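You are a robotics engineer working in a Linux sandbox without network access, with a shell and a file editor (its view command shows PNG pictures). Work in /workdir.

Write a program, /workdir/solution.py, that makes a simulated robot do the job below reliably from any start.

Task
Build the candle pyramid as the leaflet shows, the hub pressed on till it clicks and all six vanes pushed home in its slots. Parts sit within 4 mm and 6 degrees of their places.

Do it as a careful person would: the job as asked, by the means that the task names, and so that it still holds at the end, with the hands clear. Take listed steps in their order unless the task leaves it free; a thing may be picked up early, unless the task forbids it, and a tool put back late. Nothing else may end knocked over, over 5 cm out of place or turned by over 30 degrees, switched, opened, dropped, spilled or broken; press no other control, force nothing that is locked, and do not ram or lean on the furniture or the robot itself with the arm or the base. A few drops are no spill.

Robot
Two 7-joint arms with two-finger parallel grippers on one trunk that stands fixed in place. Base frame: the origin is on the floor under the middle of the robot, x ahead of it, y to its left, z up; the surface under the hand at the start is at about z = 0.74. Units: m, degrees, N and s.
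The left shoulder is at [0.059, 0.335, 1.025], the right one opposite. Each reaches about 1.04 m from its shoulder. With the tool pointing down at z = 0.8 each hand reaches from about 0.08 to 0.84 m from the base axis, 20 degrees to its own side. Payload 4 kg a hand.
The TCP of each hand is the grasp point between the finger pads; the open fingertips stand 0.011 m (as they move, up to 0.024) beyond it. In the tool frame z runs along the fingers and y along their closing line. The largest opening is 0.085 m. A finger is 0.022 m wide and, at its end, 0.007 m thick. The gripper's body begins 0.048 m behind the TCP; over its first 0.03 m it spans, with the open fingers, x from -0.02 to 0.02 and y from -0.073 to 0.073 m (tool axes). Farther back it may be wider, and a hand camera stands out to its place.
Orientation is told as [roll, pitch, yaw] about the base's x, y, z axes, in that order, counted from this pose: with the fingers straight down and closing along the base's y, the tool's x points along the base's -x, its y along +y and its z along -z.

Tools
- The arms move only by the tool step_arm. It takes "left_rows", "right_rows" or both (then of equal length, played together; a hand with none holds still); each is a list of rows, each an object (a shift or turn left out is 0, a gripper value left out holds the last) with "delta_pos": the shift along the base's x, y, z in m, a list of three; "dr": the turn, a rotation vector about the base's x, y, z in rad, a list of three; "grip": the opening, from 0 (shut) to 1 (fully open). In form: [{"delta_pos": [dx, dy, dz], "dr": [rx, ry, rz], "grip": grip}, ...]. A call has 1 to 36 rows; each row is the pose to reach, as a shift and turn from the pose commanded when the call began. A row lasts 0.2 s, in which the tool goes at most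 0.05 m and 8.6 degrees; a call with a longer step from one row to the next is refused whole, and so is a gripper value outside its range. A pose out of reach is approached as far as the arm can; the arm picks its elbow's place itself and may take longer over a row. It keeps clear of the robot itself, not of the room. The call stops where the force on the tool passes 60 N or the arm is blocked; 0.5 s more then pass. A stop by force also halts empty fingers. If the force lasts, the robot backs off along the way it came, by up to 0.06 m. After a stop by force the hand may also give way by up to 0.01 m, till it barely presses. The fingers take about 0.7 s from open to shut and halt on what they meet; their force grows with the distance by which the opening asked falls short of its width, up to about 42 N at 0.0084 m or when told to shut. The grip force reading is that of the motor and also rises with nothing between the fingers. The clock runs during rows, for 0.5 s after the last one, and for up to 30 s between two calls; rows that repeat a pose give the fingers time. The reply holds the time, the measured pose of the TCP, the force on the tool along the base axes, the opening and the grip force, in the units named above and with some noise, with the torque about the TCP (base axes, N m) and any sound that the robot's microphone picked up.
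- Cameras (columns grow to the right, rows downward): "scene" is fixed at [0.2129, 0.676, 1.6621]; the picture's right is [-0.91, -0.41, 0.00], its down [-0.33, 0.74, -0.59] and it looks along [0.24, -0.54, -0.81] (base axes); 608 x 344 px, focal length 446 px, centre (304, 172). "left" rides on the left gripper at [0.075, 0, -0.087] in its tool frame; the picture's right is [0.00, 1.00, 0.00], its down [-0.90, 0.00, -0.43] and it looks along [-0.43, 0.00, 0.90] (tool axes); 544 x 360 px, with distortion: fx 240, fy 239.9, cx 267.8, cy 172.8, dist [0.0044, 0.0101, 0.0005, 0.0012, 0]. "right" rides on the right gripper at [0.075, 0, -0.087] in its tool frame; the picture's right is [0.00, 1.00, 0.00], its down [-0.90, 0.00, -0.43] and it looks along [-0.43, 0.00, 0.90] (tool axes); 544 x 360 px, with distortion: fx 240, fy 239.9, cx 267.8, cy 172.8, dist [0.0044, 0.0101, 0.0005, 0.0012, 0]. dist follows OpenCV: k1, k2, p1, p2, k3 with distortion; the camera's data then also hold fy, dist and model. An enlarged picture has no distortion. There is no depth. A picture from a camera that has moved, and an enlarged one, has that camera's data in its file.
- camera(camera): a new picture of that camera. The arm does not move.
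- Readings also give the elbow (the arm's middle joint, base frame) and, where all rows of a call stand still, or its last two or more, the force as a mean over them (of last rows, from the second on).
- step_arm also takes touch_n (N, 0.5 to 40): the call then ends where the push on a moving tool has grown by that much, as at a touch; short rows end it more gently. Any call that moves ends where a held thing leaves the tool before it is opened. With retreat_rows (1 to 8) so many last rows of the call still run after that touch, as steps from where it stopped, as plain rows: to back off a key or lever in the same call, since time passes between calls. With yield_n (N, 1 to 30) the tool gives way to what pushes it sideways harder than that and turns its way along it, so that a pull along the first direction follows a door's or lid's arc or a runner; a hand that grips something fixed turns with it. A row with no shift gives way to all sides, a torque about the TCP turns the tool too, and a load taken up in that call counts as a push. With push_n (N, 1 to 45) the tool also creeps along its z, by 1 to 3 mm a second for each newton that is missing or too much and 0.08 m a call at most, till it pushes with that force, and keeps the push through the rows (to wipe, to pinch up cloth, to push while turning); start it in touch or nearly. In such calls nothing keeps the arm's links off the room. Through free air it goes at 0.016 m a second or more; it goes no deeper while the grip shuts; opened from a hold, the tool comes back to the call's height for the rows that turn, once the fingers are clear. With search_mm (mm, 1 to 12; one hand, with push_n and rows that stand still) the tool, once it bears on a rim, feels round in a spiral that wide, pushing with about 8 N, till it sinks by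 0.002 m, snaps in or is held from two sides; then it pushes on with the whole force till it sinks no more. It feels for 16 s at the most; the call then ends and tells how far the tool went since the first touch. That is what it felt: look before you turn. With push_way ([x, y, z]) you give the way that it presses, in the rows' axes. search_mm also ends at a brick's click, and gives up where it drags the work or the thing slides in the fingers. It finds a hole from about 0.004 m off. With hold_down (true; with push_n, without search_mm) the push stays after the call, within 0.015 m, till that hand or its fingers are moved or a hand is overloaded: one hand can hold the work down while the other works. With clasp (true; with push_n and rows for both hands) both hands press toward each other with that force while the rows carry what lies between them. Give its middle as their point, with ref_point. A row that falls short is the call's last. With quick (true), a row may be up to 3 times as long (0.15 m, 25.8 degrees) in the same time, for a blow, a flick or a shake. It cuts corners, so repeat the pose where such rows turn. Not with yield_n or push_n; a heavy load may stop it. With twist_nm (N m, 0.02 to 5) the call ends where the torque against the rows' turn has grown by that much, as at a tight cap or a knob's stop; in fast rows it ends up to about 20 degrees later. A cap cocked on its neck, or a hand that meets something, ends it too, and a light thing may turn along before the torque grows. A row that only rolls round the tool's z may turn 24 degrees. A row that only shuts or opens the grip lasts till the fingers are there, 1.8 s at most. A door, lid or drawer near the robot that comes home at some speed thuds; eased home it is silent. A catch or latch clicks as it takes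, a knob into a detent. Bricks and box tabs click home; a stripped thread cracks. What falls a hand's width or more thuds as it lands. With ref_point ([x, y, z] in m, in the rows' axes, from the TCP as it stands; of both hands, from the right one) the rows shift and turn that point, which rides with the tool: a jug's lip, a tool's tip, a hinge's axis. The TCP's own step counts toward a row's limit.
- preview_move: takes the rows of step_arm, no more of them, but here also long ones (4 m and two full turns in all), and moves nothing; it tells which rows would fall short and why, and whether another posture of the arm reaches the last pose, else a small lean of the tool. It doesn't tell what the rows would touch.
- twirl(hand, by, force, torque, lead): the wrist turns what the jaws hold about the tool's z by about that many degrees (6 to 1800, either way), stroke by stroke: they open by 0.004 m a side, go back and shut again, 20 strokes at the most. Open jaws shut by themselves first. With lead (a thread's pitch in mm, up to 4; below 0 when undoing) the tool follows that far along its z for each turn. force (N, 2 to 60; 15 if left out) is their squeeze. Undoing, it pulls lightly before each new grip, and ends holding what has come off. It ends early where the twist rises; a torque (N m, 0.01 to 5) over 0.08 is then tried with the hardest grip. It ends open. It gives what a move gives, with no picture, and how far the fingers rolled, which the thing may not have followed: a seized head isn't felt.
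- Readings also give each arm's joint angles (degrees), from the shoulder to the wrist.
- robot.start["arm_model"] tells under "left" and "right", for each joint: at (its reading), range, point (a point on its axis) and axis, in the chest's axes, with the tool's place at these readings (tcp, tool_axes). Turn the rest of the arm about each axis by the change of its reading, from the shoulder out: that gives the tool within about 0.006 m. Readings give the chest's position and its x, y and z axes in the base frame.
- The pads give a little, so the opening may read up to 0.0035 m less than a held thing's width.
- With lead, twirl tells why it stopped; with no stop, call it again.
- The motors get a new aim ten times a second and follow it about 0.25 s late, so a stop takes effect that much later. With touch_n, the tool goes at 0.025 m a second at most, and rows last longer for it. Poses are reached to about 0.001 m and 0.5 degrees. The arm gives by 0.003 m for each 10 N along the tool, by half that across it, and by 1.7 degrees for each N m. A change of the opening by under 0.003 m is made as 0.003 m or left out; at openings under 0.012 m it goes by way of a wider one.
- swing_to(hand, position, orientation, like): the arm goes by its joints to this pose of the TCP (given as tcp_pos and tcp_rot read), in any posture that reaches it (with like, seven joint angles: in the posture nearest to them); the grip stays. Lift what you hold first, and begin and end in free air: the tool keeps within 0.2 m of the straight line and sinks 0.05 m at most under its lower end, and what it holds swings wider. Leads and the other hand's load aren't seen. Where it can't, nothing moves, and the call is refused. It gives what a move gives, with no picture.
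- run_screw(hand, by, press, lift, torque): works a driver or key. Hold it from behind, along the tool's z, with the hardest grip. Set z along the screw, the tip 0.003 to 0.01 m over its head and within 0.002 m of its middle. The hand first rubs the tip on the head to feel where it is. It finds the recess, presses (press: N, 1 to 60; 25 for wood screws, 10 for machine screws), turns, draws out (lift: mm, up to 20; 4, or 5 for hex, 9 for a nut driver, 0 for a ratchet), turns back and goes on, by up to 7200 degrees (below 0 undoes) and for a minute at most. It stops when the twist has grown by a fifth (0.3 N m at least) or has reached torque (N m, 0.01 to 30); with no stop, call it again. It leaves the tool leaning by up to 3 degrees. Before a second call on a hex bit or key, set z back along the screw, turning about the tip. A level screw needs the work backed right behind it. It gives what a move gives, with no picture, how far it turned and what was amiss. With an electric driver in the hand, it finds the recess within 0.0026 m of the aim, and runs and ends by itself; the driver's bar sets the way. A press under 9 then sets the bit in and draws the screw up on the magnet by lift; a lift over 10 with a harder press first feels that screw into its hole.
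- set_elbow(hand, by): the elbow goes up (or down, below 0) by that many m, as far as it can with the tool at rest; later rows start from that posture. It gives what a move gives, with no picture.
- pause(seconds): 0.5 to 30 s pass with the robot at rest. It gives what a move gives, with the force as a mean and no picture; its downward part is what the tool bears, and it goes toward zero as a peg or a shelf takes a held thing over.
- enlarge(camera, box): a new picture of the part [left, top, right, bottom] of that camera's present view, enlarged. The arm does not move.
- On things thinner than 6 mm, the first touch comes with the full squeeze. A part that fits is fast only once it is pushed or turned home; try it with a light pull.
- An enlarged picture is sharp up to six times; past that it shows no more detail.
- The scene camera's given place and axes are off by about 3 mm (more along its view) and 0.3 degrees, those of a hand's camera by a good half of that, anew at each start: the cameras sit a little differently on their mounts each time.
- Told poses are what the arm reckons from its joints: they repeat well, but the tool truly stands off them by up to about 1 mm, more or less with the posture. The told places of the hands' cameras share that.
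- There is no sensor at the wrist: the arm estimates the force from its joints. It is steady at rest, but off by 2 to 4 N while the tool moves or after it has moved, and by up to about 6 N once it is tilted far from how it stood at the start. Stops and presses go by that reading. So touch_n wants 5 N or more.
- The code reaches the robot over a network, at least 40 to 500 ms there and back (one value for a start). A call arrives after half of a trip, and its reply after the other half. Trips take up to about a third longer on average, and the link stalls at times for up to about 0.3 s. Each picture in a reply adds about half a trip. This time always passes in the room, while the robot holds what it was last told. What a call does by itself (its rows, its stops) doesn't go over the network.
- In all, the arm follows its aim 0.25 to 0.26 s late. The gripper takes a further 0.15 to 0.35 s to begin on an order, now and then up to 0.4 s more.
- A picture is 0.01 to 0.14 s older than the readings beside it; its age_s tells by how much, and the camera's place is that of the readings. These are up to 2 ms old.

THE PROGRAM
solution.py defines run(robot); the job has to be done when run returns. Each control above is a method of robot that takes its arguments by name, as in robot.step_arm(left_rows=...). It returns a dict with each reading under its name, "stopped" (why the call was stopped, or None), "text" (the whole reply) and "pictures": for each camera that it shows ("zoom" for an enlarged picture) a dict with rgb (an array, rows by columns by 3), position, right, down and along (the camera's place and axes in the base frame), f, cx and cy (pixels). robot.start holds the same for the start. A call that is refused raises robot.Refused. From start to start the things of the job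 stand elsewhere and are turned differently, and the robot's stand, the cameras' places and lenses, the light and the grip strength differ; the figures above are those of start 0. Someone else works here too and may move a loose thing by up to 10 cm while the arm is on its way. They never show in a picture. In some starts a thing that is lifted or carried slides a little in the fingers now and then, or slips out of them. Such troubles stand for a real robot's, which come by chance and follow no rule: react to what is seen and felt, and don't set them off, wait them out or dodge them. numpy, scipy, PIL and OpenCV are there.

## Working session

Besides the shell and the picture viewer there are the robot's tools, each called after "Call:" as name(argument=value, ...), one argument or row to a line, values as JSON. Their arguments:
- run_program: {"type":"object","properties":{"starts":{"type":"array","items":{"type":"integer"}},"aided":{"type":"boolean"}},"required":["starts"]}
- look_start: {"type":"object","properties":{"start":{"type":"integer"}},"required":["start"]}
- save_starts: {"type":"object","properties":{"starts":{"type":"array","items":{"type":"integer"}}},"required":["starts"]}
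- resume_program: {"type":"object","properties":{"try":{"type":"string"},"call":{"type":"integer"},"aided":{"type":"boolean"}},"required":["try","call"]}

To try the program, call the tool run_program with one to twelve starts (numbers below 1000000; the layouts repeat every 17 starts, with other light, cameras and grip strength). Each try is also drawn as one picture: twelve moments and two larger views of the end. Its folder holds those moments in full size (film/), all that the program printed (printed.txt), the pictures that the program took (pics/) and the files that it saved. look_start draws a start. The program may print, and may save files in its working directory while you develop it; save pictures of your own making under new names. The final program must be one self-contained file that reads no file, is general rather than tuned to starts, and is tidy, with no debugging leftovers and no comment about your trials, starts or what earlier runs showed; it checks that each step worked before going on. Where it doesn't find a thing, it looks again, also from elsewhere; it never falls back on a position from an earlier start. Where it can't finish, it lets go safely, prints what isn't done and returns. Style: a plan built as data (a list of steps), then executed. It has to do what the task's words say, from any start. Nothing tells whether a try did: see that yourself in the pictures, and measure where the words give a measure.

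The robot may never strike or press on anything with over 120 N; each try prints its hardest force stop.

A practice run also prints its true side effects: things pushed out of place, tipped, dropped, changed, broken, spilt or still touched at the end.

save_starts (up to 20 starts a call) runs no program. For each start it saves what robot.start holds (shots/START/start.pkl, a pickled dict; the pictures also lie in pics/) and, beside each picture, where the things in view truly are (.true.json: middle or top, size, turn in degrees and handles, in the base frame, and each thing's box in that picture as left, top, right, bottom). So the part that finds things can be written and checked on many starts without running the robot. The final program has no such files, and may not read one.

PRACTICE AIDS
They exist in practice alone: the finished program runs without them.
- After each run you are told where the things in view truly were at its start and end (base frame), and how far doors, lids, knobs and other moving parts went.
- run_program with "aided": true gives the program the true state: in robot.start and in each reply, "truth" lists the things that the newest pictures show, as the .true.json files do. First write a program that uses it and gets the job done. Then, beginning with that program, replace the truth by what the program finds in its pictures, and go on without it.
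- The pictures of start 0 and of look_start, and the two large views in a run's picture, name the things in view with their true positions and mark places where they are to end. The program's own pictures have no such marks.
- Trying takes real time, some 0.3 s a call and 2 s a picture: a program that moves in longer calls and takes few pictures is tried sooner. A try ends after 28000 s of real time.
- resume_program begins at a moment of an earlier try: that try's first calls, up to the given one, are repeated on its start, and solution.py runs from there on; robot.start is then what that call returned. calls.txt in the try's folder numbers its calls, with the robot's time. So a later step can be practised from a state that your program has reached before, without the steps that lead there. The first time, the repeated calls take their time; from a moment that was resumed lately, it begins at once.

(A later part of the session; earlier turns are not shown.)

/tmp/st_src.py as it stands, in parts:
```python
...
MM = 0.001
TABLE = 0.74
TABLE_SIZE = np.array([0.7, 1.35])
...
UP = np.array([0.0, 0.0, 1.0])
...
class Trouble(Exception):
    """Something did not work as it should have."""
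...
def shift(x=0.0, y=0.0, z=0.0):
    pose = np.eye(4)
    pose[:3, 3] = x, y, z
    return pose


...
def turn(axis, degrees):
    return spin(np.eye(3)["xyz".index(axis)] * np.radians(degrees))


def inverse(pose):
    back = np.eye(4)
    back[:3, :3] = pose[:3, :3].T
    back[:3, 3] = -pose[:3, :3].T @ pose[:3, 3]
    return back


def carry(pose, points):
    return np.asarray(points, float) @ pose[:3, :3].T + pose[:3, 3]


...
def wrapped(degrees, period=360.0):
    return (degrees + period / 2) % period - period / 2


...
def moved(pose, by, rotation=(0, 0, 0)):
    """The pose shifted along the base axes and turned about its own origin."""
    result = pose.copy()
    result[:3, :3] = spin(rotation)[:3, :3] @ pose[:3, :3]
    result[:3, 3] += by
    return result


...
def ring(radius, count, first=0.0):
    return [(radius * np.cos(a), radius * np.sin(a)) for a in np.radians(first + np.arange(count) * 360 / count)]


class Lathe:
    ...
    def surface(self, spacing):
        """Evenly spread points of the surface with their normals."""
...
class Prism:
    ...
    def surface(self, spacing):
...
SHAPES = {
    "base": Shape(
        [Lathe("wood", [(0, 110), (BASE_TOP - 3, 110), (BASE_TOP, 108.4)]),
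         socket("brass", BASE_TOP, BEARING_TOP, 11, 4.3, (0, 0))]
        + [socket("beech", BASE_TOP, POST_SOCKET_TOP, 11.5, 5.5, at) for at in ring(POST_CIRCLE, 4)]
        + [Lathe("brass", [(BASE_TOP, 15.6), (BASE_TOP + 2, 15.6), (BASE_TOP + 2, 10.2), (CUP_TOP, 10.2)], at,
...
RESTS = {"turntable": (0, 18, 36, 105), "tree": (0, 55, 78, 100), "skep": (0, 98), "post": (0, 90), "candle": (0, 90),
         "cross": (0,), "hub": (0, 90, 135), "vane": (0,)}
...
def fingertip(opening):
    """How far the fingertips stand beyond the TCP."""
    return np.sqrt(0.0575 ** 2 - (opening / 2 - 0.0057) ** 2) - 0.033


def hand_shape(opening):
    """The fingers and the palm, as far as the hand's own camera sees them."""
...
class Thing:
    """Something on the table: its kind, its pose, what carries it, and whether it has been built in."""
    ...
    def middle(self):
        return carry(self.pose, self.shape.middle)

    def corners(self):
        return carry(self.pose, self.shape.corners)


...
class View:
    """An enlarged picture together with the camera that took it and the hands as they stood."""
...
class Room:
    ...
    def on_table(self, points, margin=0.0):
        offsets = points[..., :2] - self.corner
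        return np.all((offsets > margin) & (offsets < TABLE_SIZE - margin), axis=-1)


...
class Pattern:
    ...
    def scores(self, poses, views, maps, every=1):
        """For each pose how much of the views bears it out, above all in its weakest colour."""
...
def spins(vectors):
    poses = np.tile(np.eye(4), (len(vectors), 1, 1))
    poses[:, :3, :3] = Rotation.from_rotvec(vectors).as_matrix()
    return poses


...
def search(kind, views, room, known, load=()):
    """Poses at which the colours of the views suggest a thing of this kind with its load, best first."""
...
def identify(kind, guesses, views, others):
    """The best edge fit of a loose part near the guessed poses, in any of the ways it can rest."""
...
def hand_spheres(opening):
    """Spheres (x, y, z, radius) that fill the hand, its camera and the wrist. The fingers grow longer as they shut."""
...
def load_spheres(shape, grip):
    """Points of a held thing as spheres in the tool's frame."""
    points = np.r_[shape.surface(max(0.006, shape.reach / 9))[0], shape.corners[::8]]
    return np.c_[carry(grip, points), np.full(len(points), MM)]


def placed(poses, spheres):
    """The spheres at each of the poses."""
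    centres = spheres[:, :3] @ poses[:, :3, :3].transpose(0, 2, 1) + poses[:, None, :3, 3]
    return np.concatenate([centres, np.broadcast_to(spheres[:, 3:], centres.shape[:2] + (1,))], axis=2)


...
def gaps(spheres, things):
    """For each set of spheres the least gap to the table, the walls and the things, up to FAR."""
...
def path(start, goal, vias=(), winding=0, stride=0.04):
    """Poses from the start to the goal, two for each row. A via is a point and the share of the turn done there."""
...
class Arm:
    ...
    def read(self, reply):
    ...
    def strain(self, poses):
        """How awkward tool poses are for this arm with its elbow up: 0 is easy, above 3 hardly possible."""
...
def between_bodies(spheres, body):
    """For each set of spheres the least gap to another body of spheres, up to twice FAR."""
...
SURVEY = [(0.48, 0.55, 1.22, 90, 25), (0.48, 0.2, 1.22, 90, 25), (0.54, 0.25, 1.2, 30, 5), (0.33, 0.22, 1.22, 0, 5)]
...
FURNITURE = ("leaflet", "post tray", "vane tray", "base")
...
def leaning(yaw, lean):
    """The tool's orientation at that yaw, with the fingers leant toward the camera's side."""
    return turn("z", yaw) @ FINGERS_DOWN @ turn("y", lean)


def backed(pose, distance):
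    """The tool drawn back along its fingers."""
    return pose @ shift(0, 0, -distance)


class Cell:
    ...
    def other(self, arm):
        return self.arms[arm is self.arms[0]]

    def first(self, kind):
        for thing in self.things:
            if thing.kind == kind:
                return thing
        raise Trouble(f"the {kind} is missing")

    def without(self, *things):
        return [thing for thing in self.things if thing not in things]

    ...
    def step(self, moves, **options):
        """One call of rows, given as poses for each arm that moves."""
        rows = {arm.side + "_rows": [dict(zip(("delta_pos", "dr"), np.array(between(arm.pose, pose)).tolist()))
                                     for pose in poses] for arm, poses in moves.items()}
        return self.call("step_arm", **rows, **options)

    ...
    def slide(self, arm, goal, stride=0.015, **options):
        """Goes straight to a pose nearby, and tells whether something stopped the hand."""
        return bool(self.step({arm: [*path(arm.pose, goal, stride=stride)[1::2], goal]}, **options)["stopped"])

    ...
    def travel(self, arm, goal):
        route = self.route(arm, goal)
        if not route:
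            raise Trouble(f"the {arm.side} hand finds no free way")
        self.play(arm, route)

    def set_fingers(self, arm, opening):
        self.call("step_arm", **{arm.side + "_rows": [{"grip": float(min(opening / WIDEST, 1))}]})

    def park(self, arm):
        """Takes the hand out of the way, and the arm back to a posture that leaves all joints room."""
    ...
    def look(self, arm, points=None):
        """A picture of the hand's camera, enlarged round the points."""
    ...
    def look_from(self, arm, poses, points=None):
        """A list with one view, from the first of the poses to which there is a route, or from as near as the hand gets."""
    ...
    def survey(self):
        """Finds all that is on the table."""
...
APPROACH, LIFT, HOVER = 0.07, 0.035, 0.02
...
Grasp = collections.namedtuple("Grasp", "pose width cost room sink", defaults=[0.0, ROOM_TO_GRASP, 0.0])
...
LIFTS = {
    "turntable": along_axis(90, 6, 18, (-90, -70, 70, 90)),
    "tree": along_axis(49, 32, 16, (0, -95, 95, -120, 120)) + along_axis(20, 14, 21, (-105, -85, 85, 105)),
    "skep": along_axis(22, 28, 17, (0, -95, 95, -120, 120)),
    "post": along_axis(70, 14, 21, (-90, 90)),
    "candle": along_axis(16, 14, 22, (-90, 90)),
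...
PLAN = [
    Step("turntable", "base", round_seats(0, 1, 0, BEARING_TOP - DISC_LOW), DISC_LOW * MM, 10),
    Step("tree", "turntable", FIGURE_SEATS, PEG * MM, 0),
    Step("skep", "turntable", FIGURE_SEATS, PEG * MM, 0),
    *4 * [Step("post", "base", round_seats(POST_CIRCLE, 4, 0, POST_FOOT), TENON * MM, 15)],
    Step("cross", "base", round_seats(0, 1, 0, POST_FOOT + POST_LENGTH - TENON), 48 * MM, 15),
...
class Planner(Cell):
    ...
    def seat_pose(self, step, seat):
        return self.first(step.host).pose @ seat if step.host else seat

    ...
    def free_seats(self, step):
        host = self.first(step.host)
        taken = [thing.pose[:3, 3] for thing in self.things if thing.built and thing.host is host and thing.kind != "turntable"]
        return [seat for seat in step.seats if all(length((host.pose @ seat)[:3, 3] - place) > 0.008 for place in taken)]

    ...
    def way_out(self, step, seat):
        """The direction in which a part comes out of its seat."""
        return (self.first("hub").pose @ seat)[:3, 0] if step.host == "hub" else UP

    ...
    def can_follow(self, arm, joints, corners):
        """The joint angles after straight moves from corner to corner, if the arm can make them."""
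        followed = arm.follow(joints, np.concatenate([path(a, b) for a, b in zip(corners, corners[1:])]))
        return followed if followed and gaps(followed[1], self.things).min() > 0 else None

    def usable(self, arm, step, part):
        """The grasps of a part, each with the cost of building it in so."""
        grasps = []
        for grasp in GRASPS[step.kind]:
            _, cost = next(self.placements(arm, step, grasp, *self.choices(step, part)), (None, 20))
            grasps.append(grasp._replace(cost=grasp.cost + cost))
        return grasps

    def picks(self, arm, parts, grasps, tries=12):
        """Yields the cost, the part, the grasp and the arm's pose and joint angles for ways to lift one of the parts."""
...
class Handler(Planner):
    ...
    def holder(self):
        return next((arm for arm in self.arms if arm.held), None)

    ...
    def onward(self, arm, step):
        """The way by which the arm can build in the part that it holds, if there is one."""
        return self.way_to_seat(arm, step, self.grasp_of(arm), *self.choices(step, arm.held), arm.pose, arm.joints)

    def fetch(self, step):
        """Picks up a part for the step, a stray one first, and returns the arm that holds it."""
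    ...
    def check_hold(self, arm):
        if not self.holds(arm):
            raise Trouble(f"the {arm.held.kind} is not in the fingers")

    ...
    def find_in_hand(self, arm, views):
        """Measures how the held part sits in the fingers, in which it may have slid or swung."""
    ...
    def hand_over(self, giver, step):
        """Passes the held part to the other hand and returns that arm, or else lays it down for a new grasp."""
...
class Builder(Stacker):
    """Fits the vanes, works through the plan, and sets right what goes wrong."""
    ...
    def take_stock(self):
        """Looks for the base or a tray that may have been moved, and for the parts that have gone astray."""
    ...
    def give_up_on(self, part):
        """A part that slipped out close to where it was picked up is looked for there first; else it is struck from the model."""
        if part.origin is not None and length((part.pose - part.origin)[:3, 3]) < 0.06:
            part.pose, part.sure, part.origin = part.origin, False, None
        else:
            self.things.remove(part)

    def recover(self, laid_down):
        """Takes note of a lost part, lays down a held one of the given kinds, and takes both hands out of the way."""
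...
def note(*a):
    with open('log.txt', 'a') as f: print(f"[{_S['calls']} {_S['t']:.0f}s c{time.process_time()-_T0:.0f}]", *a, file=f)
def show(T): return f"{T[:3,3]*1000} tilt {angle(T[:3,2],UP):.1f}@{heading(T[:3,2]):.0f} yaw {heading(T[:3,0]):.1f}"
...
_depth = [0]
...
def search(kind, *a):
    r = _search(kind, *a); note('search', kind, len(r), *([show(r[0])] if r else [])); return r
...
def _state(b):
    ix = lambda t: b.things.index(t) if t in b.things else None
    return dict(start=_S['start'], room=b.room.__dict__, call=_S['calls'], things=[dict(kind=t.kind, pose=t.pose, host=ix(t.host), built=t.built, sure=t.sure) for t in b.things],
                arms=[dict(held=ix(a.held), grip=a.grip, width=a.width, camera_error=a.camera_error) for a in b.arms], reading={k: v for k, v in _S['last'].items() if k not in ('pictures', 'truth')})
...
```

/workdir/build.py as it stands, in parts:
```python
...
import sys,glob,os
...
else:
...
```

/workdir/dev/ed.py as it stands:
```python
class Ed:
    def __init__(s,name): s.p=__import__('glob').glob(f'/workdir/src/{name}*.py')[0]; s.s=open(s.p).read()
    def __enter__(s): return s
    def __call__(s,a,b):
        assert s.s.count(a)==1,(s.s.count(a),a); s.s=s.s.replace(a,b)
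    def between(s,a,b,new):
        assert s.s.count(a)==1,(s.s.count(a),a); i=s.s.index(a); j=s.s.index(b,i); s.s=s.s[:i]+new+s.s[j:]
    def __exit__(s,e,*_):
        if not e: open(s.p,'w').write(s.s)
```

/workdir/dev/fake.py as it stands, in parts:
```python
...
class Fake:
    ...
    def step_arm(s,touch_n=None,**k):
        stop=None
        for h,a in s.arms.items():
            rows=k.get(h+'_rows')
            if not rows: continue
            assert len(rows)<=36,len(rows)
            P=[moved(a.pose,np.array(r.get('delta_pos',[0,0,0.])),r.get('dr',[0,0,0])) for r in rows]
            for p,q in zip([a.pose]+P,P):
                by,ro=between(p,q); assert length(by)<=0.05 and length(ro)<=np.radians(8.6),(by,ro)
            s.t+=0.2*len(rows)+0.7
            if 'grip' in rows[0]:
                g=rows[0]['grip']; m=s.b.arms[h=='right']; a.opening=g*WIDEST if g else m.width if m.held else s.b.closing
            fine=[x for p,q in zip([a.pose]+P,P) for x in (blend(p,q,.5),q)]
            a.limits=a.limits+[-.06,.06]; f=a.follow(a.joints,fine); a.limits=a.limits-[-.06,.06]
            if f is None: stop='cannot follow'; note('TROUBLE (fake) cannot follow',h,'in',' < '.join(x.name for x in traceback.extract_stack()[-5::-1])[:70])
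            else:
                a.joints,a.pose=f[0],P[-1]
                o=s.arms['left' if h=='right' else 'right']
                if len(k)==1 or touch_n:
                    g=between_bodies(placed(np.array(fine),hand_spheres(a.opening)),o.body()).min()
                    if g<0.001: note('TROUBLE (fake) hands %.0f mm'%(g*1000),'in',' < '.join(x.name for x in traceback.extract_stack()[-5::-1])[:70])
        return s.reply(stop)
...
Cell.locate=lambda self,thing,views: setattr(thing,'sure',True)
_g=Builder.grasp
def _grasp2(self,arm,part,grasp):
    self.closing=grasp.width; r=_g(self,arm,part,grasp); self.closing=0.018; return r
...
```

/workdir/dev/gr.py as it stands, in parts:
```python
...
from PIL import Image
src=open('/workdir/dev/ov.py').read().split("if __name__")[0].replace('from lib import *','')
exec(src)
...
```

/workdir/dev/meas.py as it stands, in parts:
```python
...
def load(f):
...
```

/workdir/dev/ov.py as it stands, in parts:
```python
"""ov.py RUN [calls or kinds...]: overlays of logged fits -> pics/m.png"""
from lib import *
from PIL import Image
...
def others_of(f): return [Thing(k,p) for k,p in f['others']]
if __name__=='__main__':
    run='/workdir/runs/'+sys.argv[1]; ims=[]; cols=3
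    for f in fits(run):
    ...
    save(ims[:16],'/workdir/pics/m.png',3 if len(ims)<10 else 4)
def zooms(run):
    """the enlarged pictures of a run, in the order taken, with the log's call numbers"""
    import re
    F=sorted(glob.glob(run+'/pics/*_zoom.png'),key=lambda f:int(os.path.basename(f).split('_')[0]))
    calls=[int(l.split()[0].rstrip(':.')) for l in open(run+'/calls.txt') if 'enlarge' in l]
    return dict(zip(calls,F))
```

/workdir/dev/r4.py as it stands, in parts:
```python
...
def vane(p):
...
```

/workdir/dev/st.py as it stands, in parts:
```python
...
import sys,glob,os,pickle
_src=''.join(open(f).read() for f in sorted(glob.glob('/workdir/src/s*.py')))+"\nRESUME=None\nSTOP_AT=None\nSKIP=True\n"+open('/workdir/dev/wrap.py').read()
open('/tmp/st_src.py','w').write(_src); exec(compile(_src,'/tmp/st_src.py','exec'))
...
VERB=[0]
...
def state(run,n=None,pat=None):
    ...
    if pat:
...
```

```bash
cd /workdir/dev; python3 - <<'EOF'
from ed import Ed
with Ed('s7') as r:
    r.between('def by_edges','SLANTS = (','''def on_tips(yaw, lean, opening):
    """The tool's pose in which the lowest corner of its fingertips is at the origin."""
    return leaning(yaw, lean) @ shift(np.sign(lean) * 11 * MM, 0, -fingertip(opening))


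def by_edges(pose):
    """Grasps of a vane that lies about flat, with a level closing line. The fingertips sink on till they bear."""
    roll = np.degrees(np.arctan2(pose[2, 1], pose[2, 2]))
    level, slant = turn("x", -roll), np.radians(wrapped(roll, 180))
    return [Grasp(level @ shift(x * MM, 0, -width / 2 * MM * abs(np.sin(slant))) @ on_tips(yaw, lean, width * MM),
                  width * MM, cost + abs(lean) / 6, sink=0.004)
            for x, width, cost in ((10, 10, 0), (42, 31, 0.5), (94, 47, 3)) if abs(slant) < 1
            for yaw in (0, 180) for lean in (0, -12, 12, -25, 25)]


''')
    r('''    "vane": by_edges(8, 10, 0) + by_edges(40, 31, 0.5) + by_edges(92, 47, 3),
}
''','''    "cross": [],
}


def lifts(kind, pose):
    return by_edges(pose) if kind == "vane" else LIFTS[kind]

''')
    r('''        lifts = [grasp._replace(cost=8) for grasp in LIFTS.get(part.kind, [])]
''','''        others = [grasp._replace(cost=8) for grasp in lifts(part.kind, np.eye(4))]
''')
    r('self.usable(arm, step, part) + lifts for','self.usable(arm, step, part) + others for')
    r('''        others = np.concatenate([carry(thing.pose, thing.shape.surface(0.02)[0]) for thing in self.without(part)])
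        room = cdist(spots, others[:, :2]).min(axis=1) - part.shape.reach
''','''        room = self.room_at(spots, part)
''')
    r('''    def spare_places(self, holder):''','''    def room_at(self, spots, part):
        """How far a part is from all else at each of the spots, seen from above."""
        others = np.concatenate([carry(thing.pose, thing.shape.surface(0.02)[0]) for thing in self.without(part)])
        return cdist(spots[:, :2], others[:, :2]).min(axis=1) - part.shape.reach

    def spare_places(self, holder):''')
    r('GRASPS[step.kind] + LIFTS.get(step.kind, [])):','GRASPS[step.kind] + lifts(step.kind, parts[0].pose)):')
    r('GRASPS[step.kind] + LIFTS.get(step.kind, []), 50)','GRASPS[step.kind] + lifts(step.kind, parts[0].pose), 50)')
    r('''    def meeting(self''','''    def drag_plans(self, arm, vane):
        """Yields ways to draw a flat vane into the open under the shut fingertips: the cost, the arm, its pose and the shift."""
        top = inverse(vane.pose) @ shift(*carry(vane.pose, [0.065, 0, 0]) + UP * 0.003)
        touches = [Grasp(top @ on_tips(yaw, lean, 0), 0, abs(lean) / 20, 0) for yaw in range(0, 360, 30) for lean in (0, -20, 20, -40, 40)]
        shifts = np.array([(x, y, 0) for distance in (0.03, 0.06, 0.09) for x, y in ring(distance, 16)])
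        ends, tall = vane.middle() + shifts, [thing for thing in self.without(vane) if thing.corners()[:, 2].max() > vane.pose[2, 3]]
        costs = 20 * ~self.room.on_table(ends, 0.06) + self.rng.uniform(0, 1, len(ends)) + arm.strain(shift(0, 0, 0.03) @ np.array(
            [shift(*end) @ leaning(0, 0) for end in ends])) - 40 * self.room_at(ends, vane, tall).clip(None, 0.1)
        for cost, _, touch, lifted, joints in self.picks(arm, [vane], touches):
            tool, outline = vane.pose @ touch.pose, np.r_[hand_spheres(0), load_spheres(vane.shape, inverse(touch.pose))]
            for k in np.argsort(costs)[:30]:
                way = np.array([moved(tool, shifts[k] * share + UP * 0.002) for share in np.linspace(0.15, 1, 12)])
                if gaps(placed(way, outline), self.without(vane)).min() > 0 and self.can_follow(arm, joints, [lifted, tool, way[-1]]):
                    yield cost + costs[k], arm, tool, shifts[k]
                    break

    def meeting(self''')
    r('''    def room_at(self, spots, part):
        """How far a part is from all else at each of the spots, seen from above."""
        others = np.concatenate([carry(thing.pose, thing.shape.surface(0.02)[0]) for thing in self.without(part)])
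        return cdist(spots[:, :2], others[:, :2]).min(axis=1) - part.shape.reach
''','''    def room_at(self, spots, part):
        """How far a part is from all that rises above each of the spots."""
        others = np.concatenate([carry(thing.pose, thing.shape.surface(0.02)[0]) for thing in self.without(part)])
        return cdist(spots[:, :2], others[others[:, 2] > spots[0, 2], :2]).min(axis=1) - part.shape.reach
''')
    r('''        part, spots = holder.held, self.room.corner + self.rng.uniform(0.08, TABLE_SIZE - 0.08, (500, 2))
        room = self.room_at(spots, part)
''','''        spots = np.c_[self.room.corner + self.rng.uniform(0.08, TABLE_SIZE - 0.08, (500, 2)), np.full(500, TABLE)]
        part, room = holder.held, self.room_at(spots, holder.held)
''')
    r('for x, y in spots])','for x, y, _ in spots])')
    r('''        ends, tall = vane.middle() + shifts, [thing for thing in self.without(vane) if thing.corners()[:, 2].max() > vane.pose[2, 3]]
        costs = 20 * ~self.room.on_table(ends, 0.06) + self.rng.uniform(0, 1, len(ends)) + arm.strain(shift(0, 0, 0.03) @ np.array(
            [shift(*end) @ leaning(0, 0) for end in ends])) - 40 * self.room_at(ends, vane, tall).clip(None, 0.1)
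''','''        ends = vane.middle() + shifts
        costs = (np.min([[arm.strain((shift(*end) @ leaning(yaw, 0))[None])[0] for end in ends] for yaw in (0, 90)], axis=0)
                 + 20 * ~self.room.on_table(ends, 0.06) - 40 * self.room_at(ends, vane).clip(None, 0.1) + self.rng.random(len(ends)))
''')
with Ed('s8') as r:
    r.between('''        parts = [part for part in parts if not part.host] or parts''','''    def grasp(self''','''        strays, kept = [part for part in parts if not part.host], [part for part in parts if part.host]
        planners = self.direct_plans, self.relay_plans, self.shift_plans
        for group, planner in itertools.product([[stray] for stray in strays] + [kept] * bool(kept), planners):
            plans = [plan for arm in self.arms for plan in itertools.islice(planner(arm, step, group), 2)]
            if plans:
                _, arm, part, grasp = min(plans, key=lambda plan: plan[0])
                self.park(self.other(arm))
                self.grasp(arm, part, grasp)
                part.origin = part.pose
                self.slide(arm, moved(arm.pose, UP * LIFT), stride=0.008)
                self.check_hold(arm)
                return arm
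            if step.kind == "vane" and group != kept and planner == planners[-1]:
                self.drag(group[0])
        (strays or kept)[0].sure = False
        raise Trouble(f"no grasp of the {step.kind} is free")

    def drag(self, vane):
        """Draws a vane that no grasp can get at into the open, if there is a way, and has the step begun anew then."""
        plans = [plan for arm in self.arms for plan in itertools.islice(self.drag_plans(arm, vane), 3)]
        if plans:
            _, arm, tool, by = min(plans, key=lambda plan: plan[0])
            self.park(self.other(arm))
            self.set_fingers(arm, 0)
            self.travel(arm, backed(tool, APPROACH))
            self.slide(arm, backed(tool, 0.01))
            self.slide(arm, moved(tool, -UP * 0.003), stride=0.003, touch_n=6)
            self.step({arm: [moved(arm.pose, by * share) for share in np.linspace(0, 1, 14)]}, push_n=7, push_way=[0, 0, -1])
            vane.pose, vane.sure = moved(vane.pose, by), False
            self.slide(arm, moved(arm.pose, UP * LIFT))
            raise Trouble("the vane has to be grasped anew")

''')
with Ed('s6') as r:
    r('''                for x, y, z, yaw, lean in SURVEY + scatter * self.rng.uniform(-1, 1, (len(SURVEY), 5)):
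                    pose = leaning(arm.sign * yaw, lean)
                    views += self.look_from(arm, [moved(pose, [x, arm.sign * y, z] - (pose @ arm.mount)[:3, 3])])
''','''                for place in SURVEY:
                    places = [place + scatter * share * self.rng.uniform(-1, 1, 5) for share in (1, 1, 0.5, 0)]
                    views += self.look_from(arm, [overhead(arm, *place) for place in places])
''')
    r('''class Cell:''','''def overhead(arm, x, y, z, yaw, lean):
    """The tool's pose for a place of the left camera, or for its mirror image."""
    pose = leaning(arm.sign * yaw, lean)
    return moved(pose, [x, arm.sign * y, z] - (pose @ arm.mount)[:3, 3])


class Cell:''')
with Ed('s2') as r:
    r('"vane": (0,)}','"vane": (0, ON_EDGE)}')
    r('turn("y", -9.8)','turn("y", ON_EDGE)')
    r('SHAFT_PLAY = 3.5','SHAFT_PLAY, ON_EDGE = 3.5, -9.8')
with Ed('s4') as r:
    r('''                poses = spins(yaws[:, None] * UP) @ spins(tilts[:, None] * [0, 1, 0]) @ spins(rolls[:, None] * UP)
''','''                rolls = np.sign(tilts)[:, None] * [np.pi / 2, 0, 0] if kind == "vane" else rolls[:, None] * UP
                poses = spins(yaws[:, None] * UP) @ spins(tilts[:, None] * [0, 1, 0]) @ spins(rolls)
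''')
EOF
cat > /tmp/a.py <<'EOF'
import sys; sys.path.insert(0,'/workdir/dev')
from st import *
import st,json
from PIL import Image
exec(open('/workdir/dev/ov.py').read().split("if __name__")[0].replace('from lib import *','')+'def zooms'+open('/workdir/dev/ov.py').read().split('def zooms')[1])
SHAPES.update({k+'_':SHAPES[k] for k in list(SHAPES)}); st._depth[0]=1
def views(run,b,lo,hi):
    Z=zooms('/workdir/runs/'+run); out=[]
    L={int(l.split()[0].rstrip(':.')):l for l in open(f'/workdir/runs/{run}/calls.txt') if 'enlarge' in l}
    for c in Z:
        if lo<c<=hi:
            j=json.load(open(Z[c][:-3]+'json')); a=b.arms['right' in L[c]]
            v=View(dict(j,rgb=np.array(Image.open(Z[c]).convert('RGB'))),a.side,a.camera_error,[]); v.hands=[Thing('hand',v.told@inverse(a.mount),hand_shape(0.085))]; out.append(v)
    return out
if __name__=='__main__':
  for run,n,rs in (('032_start1','[69 ',((48,69),(69,74),(74,88),(88,104),(104,118))),('031_start47','[584 ',((568,584),(584,602),(602,618)))):
    b=state(run,pat=n); known=[t for t in b.things if t.kind!='vane' or t.host]
    for lo,hi in rs:
        V=views(run,b,lo,hi); VERB[0]=1; G=search('vane',V,b.room,known); VERB[0]=0
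        if G and len(V)<3: m=identify('vane',G,V,known); print('  id',m.quality,show(m.pose))
EOF
python3 /tmp/a.py
```

```text
score vane 0.30
search vane 0
score vane 0.67
search vane 9 [ 250.39 -690.93  754.88] tilt 87.2@167 yaw 76.5
  id 0.5427009219281467 [ 255.89 -685.26  749.71] tilt 89.6@170 yaw 79.6
score vane 0.33
search vane 1 [ 262.47 -662.56  750.13] tilt 85.9@167 yaw 74.6
score vane 0.44
search vane 1 [ 265.33 -674.49  742.94] tilt 90.0@168 yaw 77.6
score vane 0.21
search vane 0
score vane 1.17
search vane 7 [ 334.47 -357.89  751.58] tilt 91.8@-19 yaw -108.2
score vane 1.77
search vane 5 [ 340.02 -348.51  757.28] tilt 92.8@-20 yaw -109.6
score vane 1.38
search vane 4 [ 340.49 -356.2   772.43] tilt 92.4@-22 yaw -111.6
```

```bash
cd /workdir/dev; python3 - <<'EOF'
from ed import Ed
with Ed('s4') as r:
    r('def search(kind, views, room, known, load=()):','def search(kind, views, room, known, load=(), least=0.3):')
    r('max(0.3, 0.7 * scores[0])','max(least, 0.7 * scores[0])')
with Ed('s6') as r:
    r('known + self.decoys, load)','known + self.decoys, load, 0.3 if thing.kind in FURNITURE else 0.15)')
EOF
cat > flat.py <<'EOF'

# ---- dev hook: a phantom pyramid; vanes are dropped and recovered again and again
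def _work(self):
    self.survey(); rng = np.random.default_rng(int(abs(self.first('base').pose[0, 3]) * 1e6))
    real = [t for t in self.things if t.kind in RESTS and t.kind != 'vane']
    for t in real:
        if t.kind in ('cross', 'hub'): t.kind += '_'
        else: t.kind += '_'
    for step in PLAN[:-6]:
        t = Thing(step.kind, self.seat_pose(step, self.free_seats(step)[0]), host=self.first(step.host)); t.built = True; self.things.append(t)
    step, trouble, good, bad, drops, lost = PLAN[-1], None, 0, 0, 0, 0
    while lost < 4:
        try:
            if trouble: self.recover(())
            if bad > 5:
                note('LOST'); lost += 1; bad = 0; good -= 1
                for t in self.things:
                    if t.kind == 'vane' and not t.host: t.kind += '_'
                t = Thing('vane', self.seat_pose(step, self.free_seats(step)[0]), host=self.first('hub')); t.built = True; self.things.append(t)
                if drops == 7: break
            trouble = None; self.failures = bad
            pickle.dump(_state(self), open(f"state_{_S['calls']}.pkl", 'wb')); note('===== STEP vane')
            self.take_stock()
            arm = self.holder() or self.fetch(step)
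            if not self.onward(arm, step): arm = self.hand_over(arm, step)
            way = self.onward(arm, step)
            if not way: raise Trouble('no way after hand-over')
            g = arm.grip; self.find_in_hand(arm, [self.look(arm, arm.held.corners())]); good += 1; bad = -1
            note('GOOD', good, between(g, arm.grip)[0] * 1000, np.degrees(between(g, arm.grip)[1]))
            if drops == 7: break
            route = self.route(arm, moved(self.seat_pose(step, way[0]) @ inverse(arm.grip), self.way_out(step, way[0]) * 0.038))
            if route:
                n = int(len(route.rows) * max(rng.uniform(-.15, .8), 0))
                for k in range(0, n, 21): self.step({arm: route.rows[k:min(n, k + 21)]})
            drops += 1; note('DROP', arm.side, show(arm.held.pose)); self.set_fingers(arm, arm.opening + 0.01); self.give_up_on(arm.held); arm.held = None
            raise Trouble('dropped by the hook')
        except Trouble as latest: trouble = latest; bad += 1
    print('drops', drops, 'lost', lost); raise SystemExit
Builder.work = _work
EOF
cat > dl.sh <<'EOF'
#!/bin/bash
# dl.sh RUN: the drops and what came of them
grep -E "GRASP|TROUBLE|GOOD|DROP|LOST|identify" /workdir/runs/$1/log.txt | grep -v "by the hook" | sed -E 's/\| in .*//; s/ n [0-9]+ views.*->//; s/^\[([0-9]+) [^]]*\]/\1/; s/\.[0-9]+ /&/g; s/ +/ /g; s/(GRASP \w+ \w+) .* lean/\1 lean/; s/GOOD ([0-9]+).*/GOOD/; s/([0-9]{2,})\.[0-9]+/\1/g; s/TROUBLE (the|no) /!/; s/identify/id/' | cut -c1-80 | awk '{printf "%s%s", ($2=="DROP"?"\n":" | "), $0}'; echo
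EOF
chmod +x dl.sh; cd ..; (cd dev; for s in s62 s65 s66 s70; do python3 fake.py $s & done; wait) 2>&1 | cut -c1-300
```

```text
s66 ok sim 1557s cpu 99s grasps 20
    1x vane: (fake) hands 1 mm in bear_down < press < find_slot < slot_in < carry_out < 
    1x vane: (fake) hands -3 mm in bear_down < press < push_home < slot_in < carry_out <
    1x vane: (fake) hands -2 mm in bear_down < press < push_home < slot_in < carry_out <
    1x vane: (fake) hands 0 mm in bear_down < press < push_home < slot_in < carry_out < 
s70 ok sim 1492s cpu 100s grasps 20
    1x turntable: (fake) hands 0 mm in play < look_from < peer < sight < <lambda> < bring < b
    1x turntable: (fake) hands -5 mm in play < park < sight < <lambda> < bring < build_in < c
    1x turntable: (fake) hands -12 mm in play < park < sight < <lambda> < bring < build_in < 
    1x vane: (fake) hands -27 mm in play < go_to_seat < bring < slot_in < carry_out < _l
    1x vane: (fake) hands -30 mm in slide < <genexpr> < steer < find_slot < slot_in < ca
    1x vane: (fake) hands -31 mm in bear_down < press < find_slot < slot_in < carry_out 
    1x vane: (fake) hands -36 mm in bear_down < press < find_slot < slot_in < carry_out 
    1x vane: (fake) hands -38 mm in bear_down < press < find_slot < slot_in < carry_out 
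    1x vane: (fake) hands -34 mm in bear_down < press < push_home < slot_in < carry_out 
    1x vane: (fake) hands -32 mm in bear_down < press < push_home < slot_in < carry_out 
    1x vane: (fake) hands -27 mm in bear_down < press < push_home < slot_in < carry_out 
    1x vane: (fake) hands -22 mm in push_home < slot_in < carry_out < _logged_step < wor
    1x vane: (fake) hands -29 mm in slide < push_home < slot_in < carry_out < _logged_st
    1x vane: (fake) hands -11 mm in push_home < slot_in < carry_out < _logged_step < wor
    1x vane: (fake) hands -11 mm in let_go < slot_in < carry_out < _logged_step < work <
    1x vane: (fake) hands -8 mm in slide < let_go < slot_in < carry_out < _logged_step <
s65 ok sim 1576s cpu 111s grasps 20
    1x candle: the candle has to be grasped anew: hand_over < carry_out < work < trial < w
s62 ok sim 1566s cpu 126s grasps 21
```

```bash
cd /workdir; sed -n '/^def between_bodies/,/^def /p; /^def clearance/,/^def /p; /^class Route/,/^def /p' src/s5_arms.py; grep -m1 -B4 -A7 "fake) hands" runs/fake_starts70/log.txt | cut -c1-170
```

```text
class Route:
    """A path that an arm can follow, in shorter rows where it is tight, the joint angles at its end, and its cost."""

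    def __init__(self, poses, gap, joints, cost):
        self.rows = [pose for k, pose in enumerate(poses) if k % 2 or gap[max(k - 2, 0):k + 3].min() < 0.018] + [poses[-1]]
        self.joints, self.cost = joints, cost


def between_bodies(spheres, body):
def between_bodies(spheres, body):
    """For each set of spheres the least gap to another body of spheres, up to twice FAR."""
    gap = np.full(len(spheres), 2 * FAR)
    reach = np.r_[body[:, :3] - body[:, 3:], body[:, :3] + body[:, 3:]]
    owner, member = np.nonzero(box_gaps(spheres[..., :3], spheres[..., :3], reach) - spheres[..., 3] < 2 * FAR)
    near = spheres[owner, member]
    np.minimum.at(gap, owner, (cdist(body[:, :3], near[:, :3]) - body[:, 3:]).min(axis=0) - near[:, 3])
    return gap


def way_clear(pose, room):
def clearance(outline, things, other):
    """A function that gives the room round a hand at each of some poses."""
    things, other = [*things, Thing("trunk", np.eye(4), TRUNK)], other[other[:, 3] > 0.004]

    def room(poses):
        spheres = placed(poses, outline)
        return np.minimum(gaps(spheres, things), between_bodies(spheres[:, ::-2], other) - 0.01)

    return room


def find_route(arm, start, joints, goal, outline, things, other):
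[9 18s c2] . step_arm left 6   [0.5627, 0.4537, 0.9424] [0.95, 17.97, -126.88] F [0.4, 0.6, 1.1] w 0.006 q [  1  25  11  98  10  45 -51] 
[10 23s c2] . step_arm left 21   [0.4066, -0.1171, 1.111] [-0.0, 0.0, 154.02] F [0.4, 0.6, 1.1] w 0.006 q [ 46  39 -17  40  11 102 -31] 
[11 25s c2] . step_arm left 8   [0.4066, -0.117, 0.971] [-0.0, 0.0, 154.01] F [0.4, 0.6, 1.1] w 0.006 q [ 43  40 -17  65  11  77 -34] 
[12 30s c2] . step_arm right 21   [0.3248, -0.2026, 1.025] [12.16, 34.85, 170.57] F [-1.0, -0.2, 1.7] w 0.085 q [-33 -21 -74 124  19  51 -66] 
[13 30s c2] TROUBLE (fake) hands 0 mm in play < look_from < peer < sight < <lambda> < bring < build_in < carry_
[13 35s c2] . step_arm right 21   [0.3039, -0.0409, 1.0137] [0.0, 45.0, 150.0] F [-1.0, -0.2, 1.7] w 0.085 q [-52 -44 -98 104   1  61 -82] 
[14 37s c2] . step_arm right 4   [0.2738, -0.0408, 1.0061] [0.0, 45.0, 150.0] F [-1.0, -0.2, 1.7] w 0.085 q [-47 -45 -97 105   0  62 -85] 
[15 37s c2] TROUBLE (fake) hands -5 mm in play < park < sight < <lambda> < bring < build_in < carry_out < _logge
[15 42s c2] . step_arm right 21   [0.3203, -0.1253, 1.0714] [12.5, 34.23, 171.51] F [-1.0, -0.2, 1.7] w 0.085 q [-43 -22 -88 108  14  64 -65] 
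[16 42s c2] TROUBLE (fake) hands -12 mm in play < park < sight < <lambda> < bring < build_in < carry_out < _logge
[16 46s c2] . step_arm right 21   [0.4098, -0.4189, 1.1336] [5.43, 1.07, -131.02] F [-1.0, -0.2, 1.7] w 0.085 q [-18   3  -5  88   2  84  62] 
[17 48s c2] . step_arm right 7   [0.4537, -0.4717, 1.1763] [-0.0, 0.0, -120.0] F [-1.0, -0.2, 1.7] w 0.085 q [-22  15  -3  65   1 100  79] 
```

```bash
cd /workdir/dev; python3 - <<'EOF'
from ed import Ed
with Ed('s5') as r:
    r('''other[other[:, 3] > 0.004]

    def room''','''other[other[:, 3] > 0.004]
    chosen = (outline[:, 3] > 0.01) | (np.arange(len(outline)) % 2 == 0)

    def room''')
    r('between_bodies(spheres[:, ::-2], other) - 0.01)','between_bodies(spheres[:, chosen], other) - 0.008)')
EOF
sed -i "s/a.joints,a.pose=f\[0\],P\[-1\]/a.joints,a.pose=f[0],P[-1]/" fake.py; python3 - <<'EOF'
s=open('fake.py').read()
if 'bear_down' not in s: s=s.replace("_g=Builder.grasp\n","Builder.bear_down=lambda *a: None\n_g=Builder.grasp\n")
open('fake.py','w').write(s)
EOF
(for s in s70 s74 s78 s73; do python3 fake.py $s & done; wait) 2>&1 | cut -c1-200; cd ..; python3 build.py extra=dev/flat.py
```

```text
s78 ok sim 1261s cpu 87s grasps 20
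s70 ok sim 1280s cpu 93s grasps 20
    1x turntable: (fake) hands -16 mm in play < look_from < peer < sight < <lambda> < bring <
    1x turntable: (fake) hands -16 mm in play < park < sight < <lambda> < bring < build_in < 
    1x vane: (fake) hands -12 mm in play < go_to_seat < bring < slot_in < carry_out < _l
    1x vane: (fake) hands -25 mm in slide < <genexpr> < steer < find_slot < slot_in < ca
    1x vane: (fake) hands -30 mm in push_home < slot_in < carry_out < _logged_step < wor
    1x vane: (fake) hands -29 mm in slide < push_home < slot_in < carry_out < _logged_st
s74 ok sim 1303s cpu 119s grasps 21
s73 ok sim 1360s cpu 158s grasps 19
2500 lines
```

Call:
run_program(
  starts=[1,3,6,10],
)

```text
start 1: the program ran to its end; ended at 689 s after 367 calls; force stops 0; side effects: advent vane1 on the floor; advent vane0 is still touched; picture: runs/033_start1/film.png
truly, at the start (base frame, m): pyramid base middle [0.468, 0.0, 0.758], turned 96.0 degrees; pyramid turntable middle [0.466, 0.531, 0.844], turned 72.0 degrees; skep figure middle [0.561, 0.483, 0.762], turned -38.0 degrees; apple tree figure middle [0.636, 0.289, 0.773], turned -114.0 degrees; turned post middle [0.463, 0.435, 0.844], turned -96.0 degrees; beeswax candle middle [0.378, 0.444, 0.79], turned -96.0 degrees; turned post middle [0.456, 0.371, 0.844], turned -96.0 degrees; beeswax candle middle [0.371, 0.38, 0.79], turned -96.0 degrees; turned post middle [0.449, 0.308, 0.844], turned -96.0 degrees; beeswax candle middle [0.365, 0.317, 0.79], turned -96.0 degrees; turned post middle [0.442, 0.244, 0.844], turned -96.0 degrees; beeswax candle middle [0.358, 0.253, 0.79], turned -96.0 degrees; pyramid cross middle [0.472, -0.325, 0.77], turned -81.0 degrees; pyramid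 vane middle [0.359, -0.24, 0.771], turned -81.0 degrees; pyramid vane middle [0.379, -0.363, 0.771], turned -81.0 degrees; pyramid vane middle [0.313, -0.247, 0.771], turned -81.0 degrees
truly, at the end (base frame, m): pyramid base middle [0.468, 0.0, 0.758], turned 96.0 degrees; pyramid turntable middle [0.466, 0.531, 0.844], turned 72.0 degrees; skep figure middle [0.561, 0.483, 0.762], turned -38.0 degrees; apple tree figure middle [0.636, 0.289, 0.773], turned -114.0 degrees; turned post middle [0.463, 0.435, 0.844], turned -96.0 degrees; beeswax candle middle [0.378, 0.444, 0.79], turned -96.0 degrees; turned post middle [0.456, 0.371, 0.844], turned -96.0 degrees; beeswax candle middle [0.371, 0.38, 0.79], turned -96.0 degrees; turned post middle [0.449, 0.308, 0.844], turned -96.0 degrees; beeswax candle middle [0.365, 0.317, 0.79], turned -96.0 degrees; turned post middle [0.442, 0.244, 0.844], turned -96.0 degrees; beeswax candle middle [0.358, 0.253, 0.79], turned -96.0 degrees; pyramid cross middle [0.472, -0.325, 0.77], turned -81.0 degrees; pyramid vane middle [0.352, -0.113, 0.774], turned -144.0 degrees; pyramid vane middle [0.315, -0.248, 0.771], turned -79.0 degrees; pyramid vane middle [0.333, -0.371, 0.771], turned -81.0 degrees
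drops 7 lost 1

start 3: the program ran to its end; ended at 720 s after 383 calls; force stops 0; side effects: advent vane0 is still touched; advent vane1 is still touched; picture: runs/033_start3/film.png
truly, at the start (base frame, m): pyramid base middle [0.495, 0.006, 0.758], turned -77.0 degrees; pyramid turntable middle [0.473, 0.504, 0.844], turned -161.0 degrees; skep figure middle [0.261, 0.115, 0.762], turned -126.0 degrees; apple tree figure middle [0.555, 0.347, 0.767], turned -42.0 degrees; turned post middle [0.419, 0.419, 0.844], turned -94.0 degrees; beeswax candle middle [0.334, 0.425, 0.79], turned -94.0 degrees; turned post middle [0.414, 0.355, 0.844], turned -94.0 degrees; beeswax candle middle [0.329, 0.361, 0.79], turned -94.0 degrees; turned post middle [0.409, 0.291, 0.844], turned -94.0 degrees; beeswax candle middle [0.325, 0.297, 0.79], turned -94.0 degrees; turned post middle [0.405, 0.227, 0.844], turned -94.0 degrees; beeswax candle middle [0.32, 0.233, 0.79], turned -94.0 degrees; pyramid cross middle [0.465, -0.389, 0.77], turned -113.0 degrees; pyramid vane middle [0.415, -0.257, 0.771], turned -113.0 degrees; pyramid vane middle [0.366, -0.373, 0.771], turned -113.0 degrees; pyramid vane middle [0.371, -0.239, 0.771], turned -113.0 degrees
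truly, at the end (base frame, m): pyramid base middle [0.495, 0.006, 0.758], turned -77.0 degrees; pyramid turntable middle [0.473, 0.504, 0.844], turned -161.0 degrees; skep figure middle [0.214, 0.124, 0.753], turned -95.0 degrees; apple tree figure middle [0.555, 0.347, 0.767], turned -42.0 degrees; turned post middle [0.419, 0.419, 0.844], turned -94.0 degrees; beeswax candle middle [0.334, 0.425, 0.79], turned -94.0 degrees; turned post middle [0.414, 0.355, 0.844], turned -94.0 degrees; beeswax candle middle [0.329, 0.361, 0.79], turned -94.0 degrees; turned post middle [0.409, 0.291, 0.844], turned -94.0 degrees; beeswax candle middle [0.325, 0.297, 0.79], turned -94.0 degrees; turned post middle [0.405, 0.227, 0.844], turned -94.0 degrees; beeswax candle middle [0.32, 0.233, 0.79], turned -94.0 degrees; pyramid cross middle [0.465, -0.389, 0.77], turned -113.0 degrees; pyramid vane middle [0.416, -0.252, 0.807], turned -113.0 degrees; pyramid vane middle [0.196, -0.151, 0.741], turned -7.0 degrees; pyramid vane middle [0.371, -0.239, 0.771], turned -113.0 degrees
drops 7 lost 1

start 6: the program ran to its end; ended at 791 s after 361 calls; force stops 0; side effects: advent tree is still touched; advent vane0 is still touched; picture: runs/033_start6/film.png
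truly, at the start (base frame, m): pyramid base middle [0.529, -0.121, 0.758], turned -99.0 degrees; pyramid turntable middle [0.619, 0.348, 0.844], turned 111.0 degrees; skep figure middle [0.282, 0.125, 0.753], turned 63.0 degrees; apple tree figure middle [0.299, 0.035, 0.773], turned -37.0 degrees; turned post middle [0.428, 0.317, 0.844], turned -85.0 degrees; beeswax candle middle [0.343, 0.31, 0.79], turned -85.0 degrees; turned post middle [0.433, 0.253, 0.844], turned -85.0 degrees; beeswax candle middle [0.348, 0.246, 0.79], turned -85.0 degrees; turned post middle [0.438, 0.189, 0.844], turned -85.0 degrees; beeswax candle middle [0.354, 0.182, 0.79], turned -85.0 degrees; turned post middle [0.444, 0.126, 0.844], turned -85.0 degrees; beeswax candle middle [0.359, 0.119, 0.79], turned -85.0 degrees; pyramid cross middle [0.601, -0.451, 0.77], turned -92.0 degrees; pyramid vane middle [0.506, -0.346, 0.771], turned -92.0 degrees; pyramid vane middle [0.502, -0.471, 0.771], turned -92.0 degrees; pyramid vane middle [0.459, -0.345, 0.771], turned -92.0 degrees
truly, at the end (base frame, m): pyramid base middle [0.529, -0.121, 0.758], turned -99.0 degrees; pyramid turntable middle [0.619, 0.348, 0.844], turned 111.0 degrees; skep figure middle [0.282, 0.125, 0.753], turned 63.0 degrees; apple tree figure middle [0.076, 0.086, 0.152], turned -138.0 degrees; turned post middle [0.428, 0.317, 0.844], turned -85.0 degrees; beeswax candle middle [0.343, 0.31, 0.79], turned -85.0 degrees; turned post middle [0.433, 0.253, 0.844], turned -85.0 degrees; beeswax candle middle [0.348, 0.246, 0.79], turned -85.0 degrees; turned post middle [0.438, 0.189, 0.844], turned -85.0 degrees; beeswax candle middle [0.354, 0.182, 0.79], turned -85.0 degrees; turned post middle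 [0.444, 0.126, 0.844], turned -85.0 degrees; beeswax candle middle [0.359, 0.119, 0.79], turned -85.0 degrees; pyramid cross middle [0.601, -0.451, 0.77], turned -92.0 degrees; pyramid vane middle [0.429, -0.005, 0.774], turned 163.0 degrees; pyramid vane middle [0.502, -0.471, 0.771], turned -92.0 degrees; pyramid vane middle [0.459, -0.345, 0.771], turned -92.0 degrees
drops 7 lost 0

start 10: the program ran to its end; ended at 769 s after 400 calls; force stops 0; side effects: advent vane0 is still touched; picture: runs/033_start10/film.png
truly, at the start (base frame, m): pyramid base middle [0.427, -0.039, 0.758], turned -90.0 degrees; pyramid turntable middle [0.604, 0.412, 0.838], turned 118.0 degrees; skep figure middle [0.591, 0.093, 0.753], turned -163.0 degrees; apple tree figure middle [0.532, 0.229, 0.767], turned 13.0 degrees; turned post middle [0.432, 0.385, 0.844], turned -110.0 degrees; beeswax candle middle [0.352, 0.414, 0.79], turned -110.0 degrees; turned post middle [0.41, 0.325, 0.844], turned -110.0 degrees; beeswax candle middle [0.33, 0.353, 0.79], turned -110.0 degrees; turned post middle [0.388, 0.264, 0.844], turned -110.0 degrees; beeswax candle middle [0.308, 0.293, 0.79], turned -110.0 degrees; turned post middle [0.367, 0.204, 0.844], turned -110.0 degrees; beeswax candle middle [0.287, 0.233, 0.79], turned -110.0 degrees; pyramid cross middle [0.544, -0.398, 0.77], turned -94.0 degrees; pyramid vane middle [0.453, -0.29, 0.771], turned -94.0 degrees; pyramid vane middle [0.445, -0.415, 0.771], turned -94.0 degrees; pyramid vane middle [0.406, -0.287, 0.771], turned -94.0 degrees
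truly, at the end (base frame, m): pyramid base middle [0.427, -0.039, 0.758], turned -90.0 degrees; pyramid turntable middle [0.597, 0.418, 0.838], turned 119.0 degrees; skep figure middle [0.591, 0.093, 0.753], turned -163.0 degrees; apple tree figure middle [0.534, 0.23, 0.767], turned 15.0 degrees; turned post middle [0.432, 0.385, 0.844], turned -110.0 degrees; beeswax candle middle [0.352, 0.414, 0.79], turned -110.0 degrees; turned post middle [0.41, 0.325, 0.844], turned -110.0 degrees; beeswax candle middle [0.33, 0.353, 0.79], turned -110.0 degrees; turned post middle [0.388, 0.264, 0.844], turned -110.0 degrees; beeswax candle middle [0.308, 0.293, 0.79], turned -110.0 degrees; turned post middle [0.367, 0.204, 0.844], turned -110.0 degrees; beeswax candle middle [0.287, 0.233, 0.79], turned -110.0 degrees; pyramid cross middle [0.547, -0.395, 0.77], turned -92.0 degrees; pyramid vane middle [0.506, 0.19, 0.789], turned -38.0 degrees; pyramid vane middle [0.457, -0.073, 0.766], turned 96.0 degrees; pyramid vane middle [0.408, -0.288, 0.771], turned -90.0 degrees
drops 7 lost 0
```

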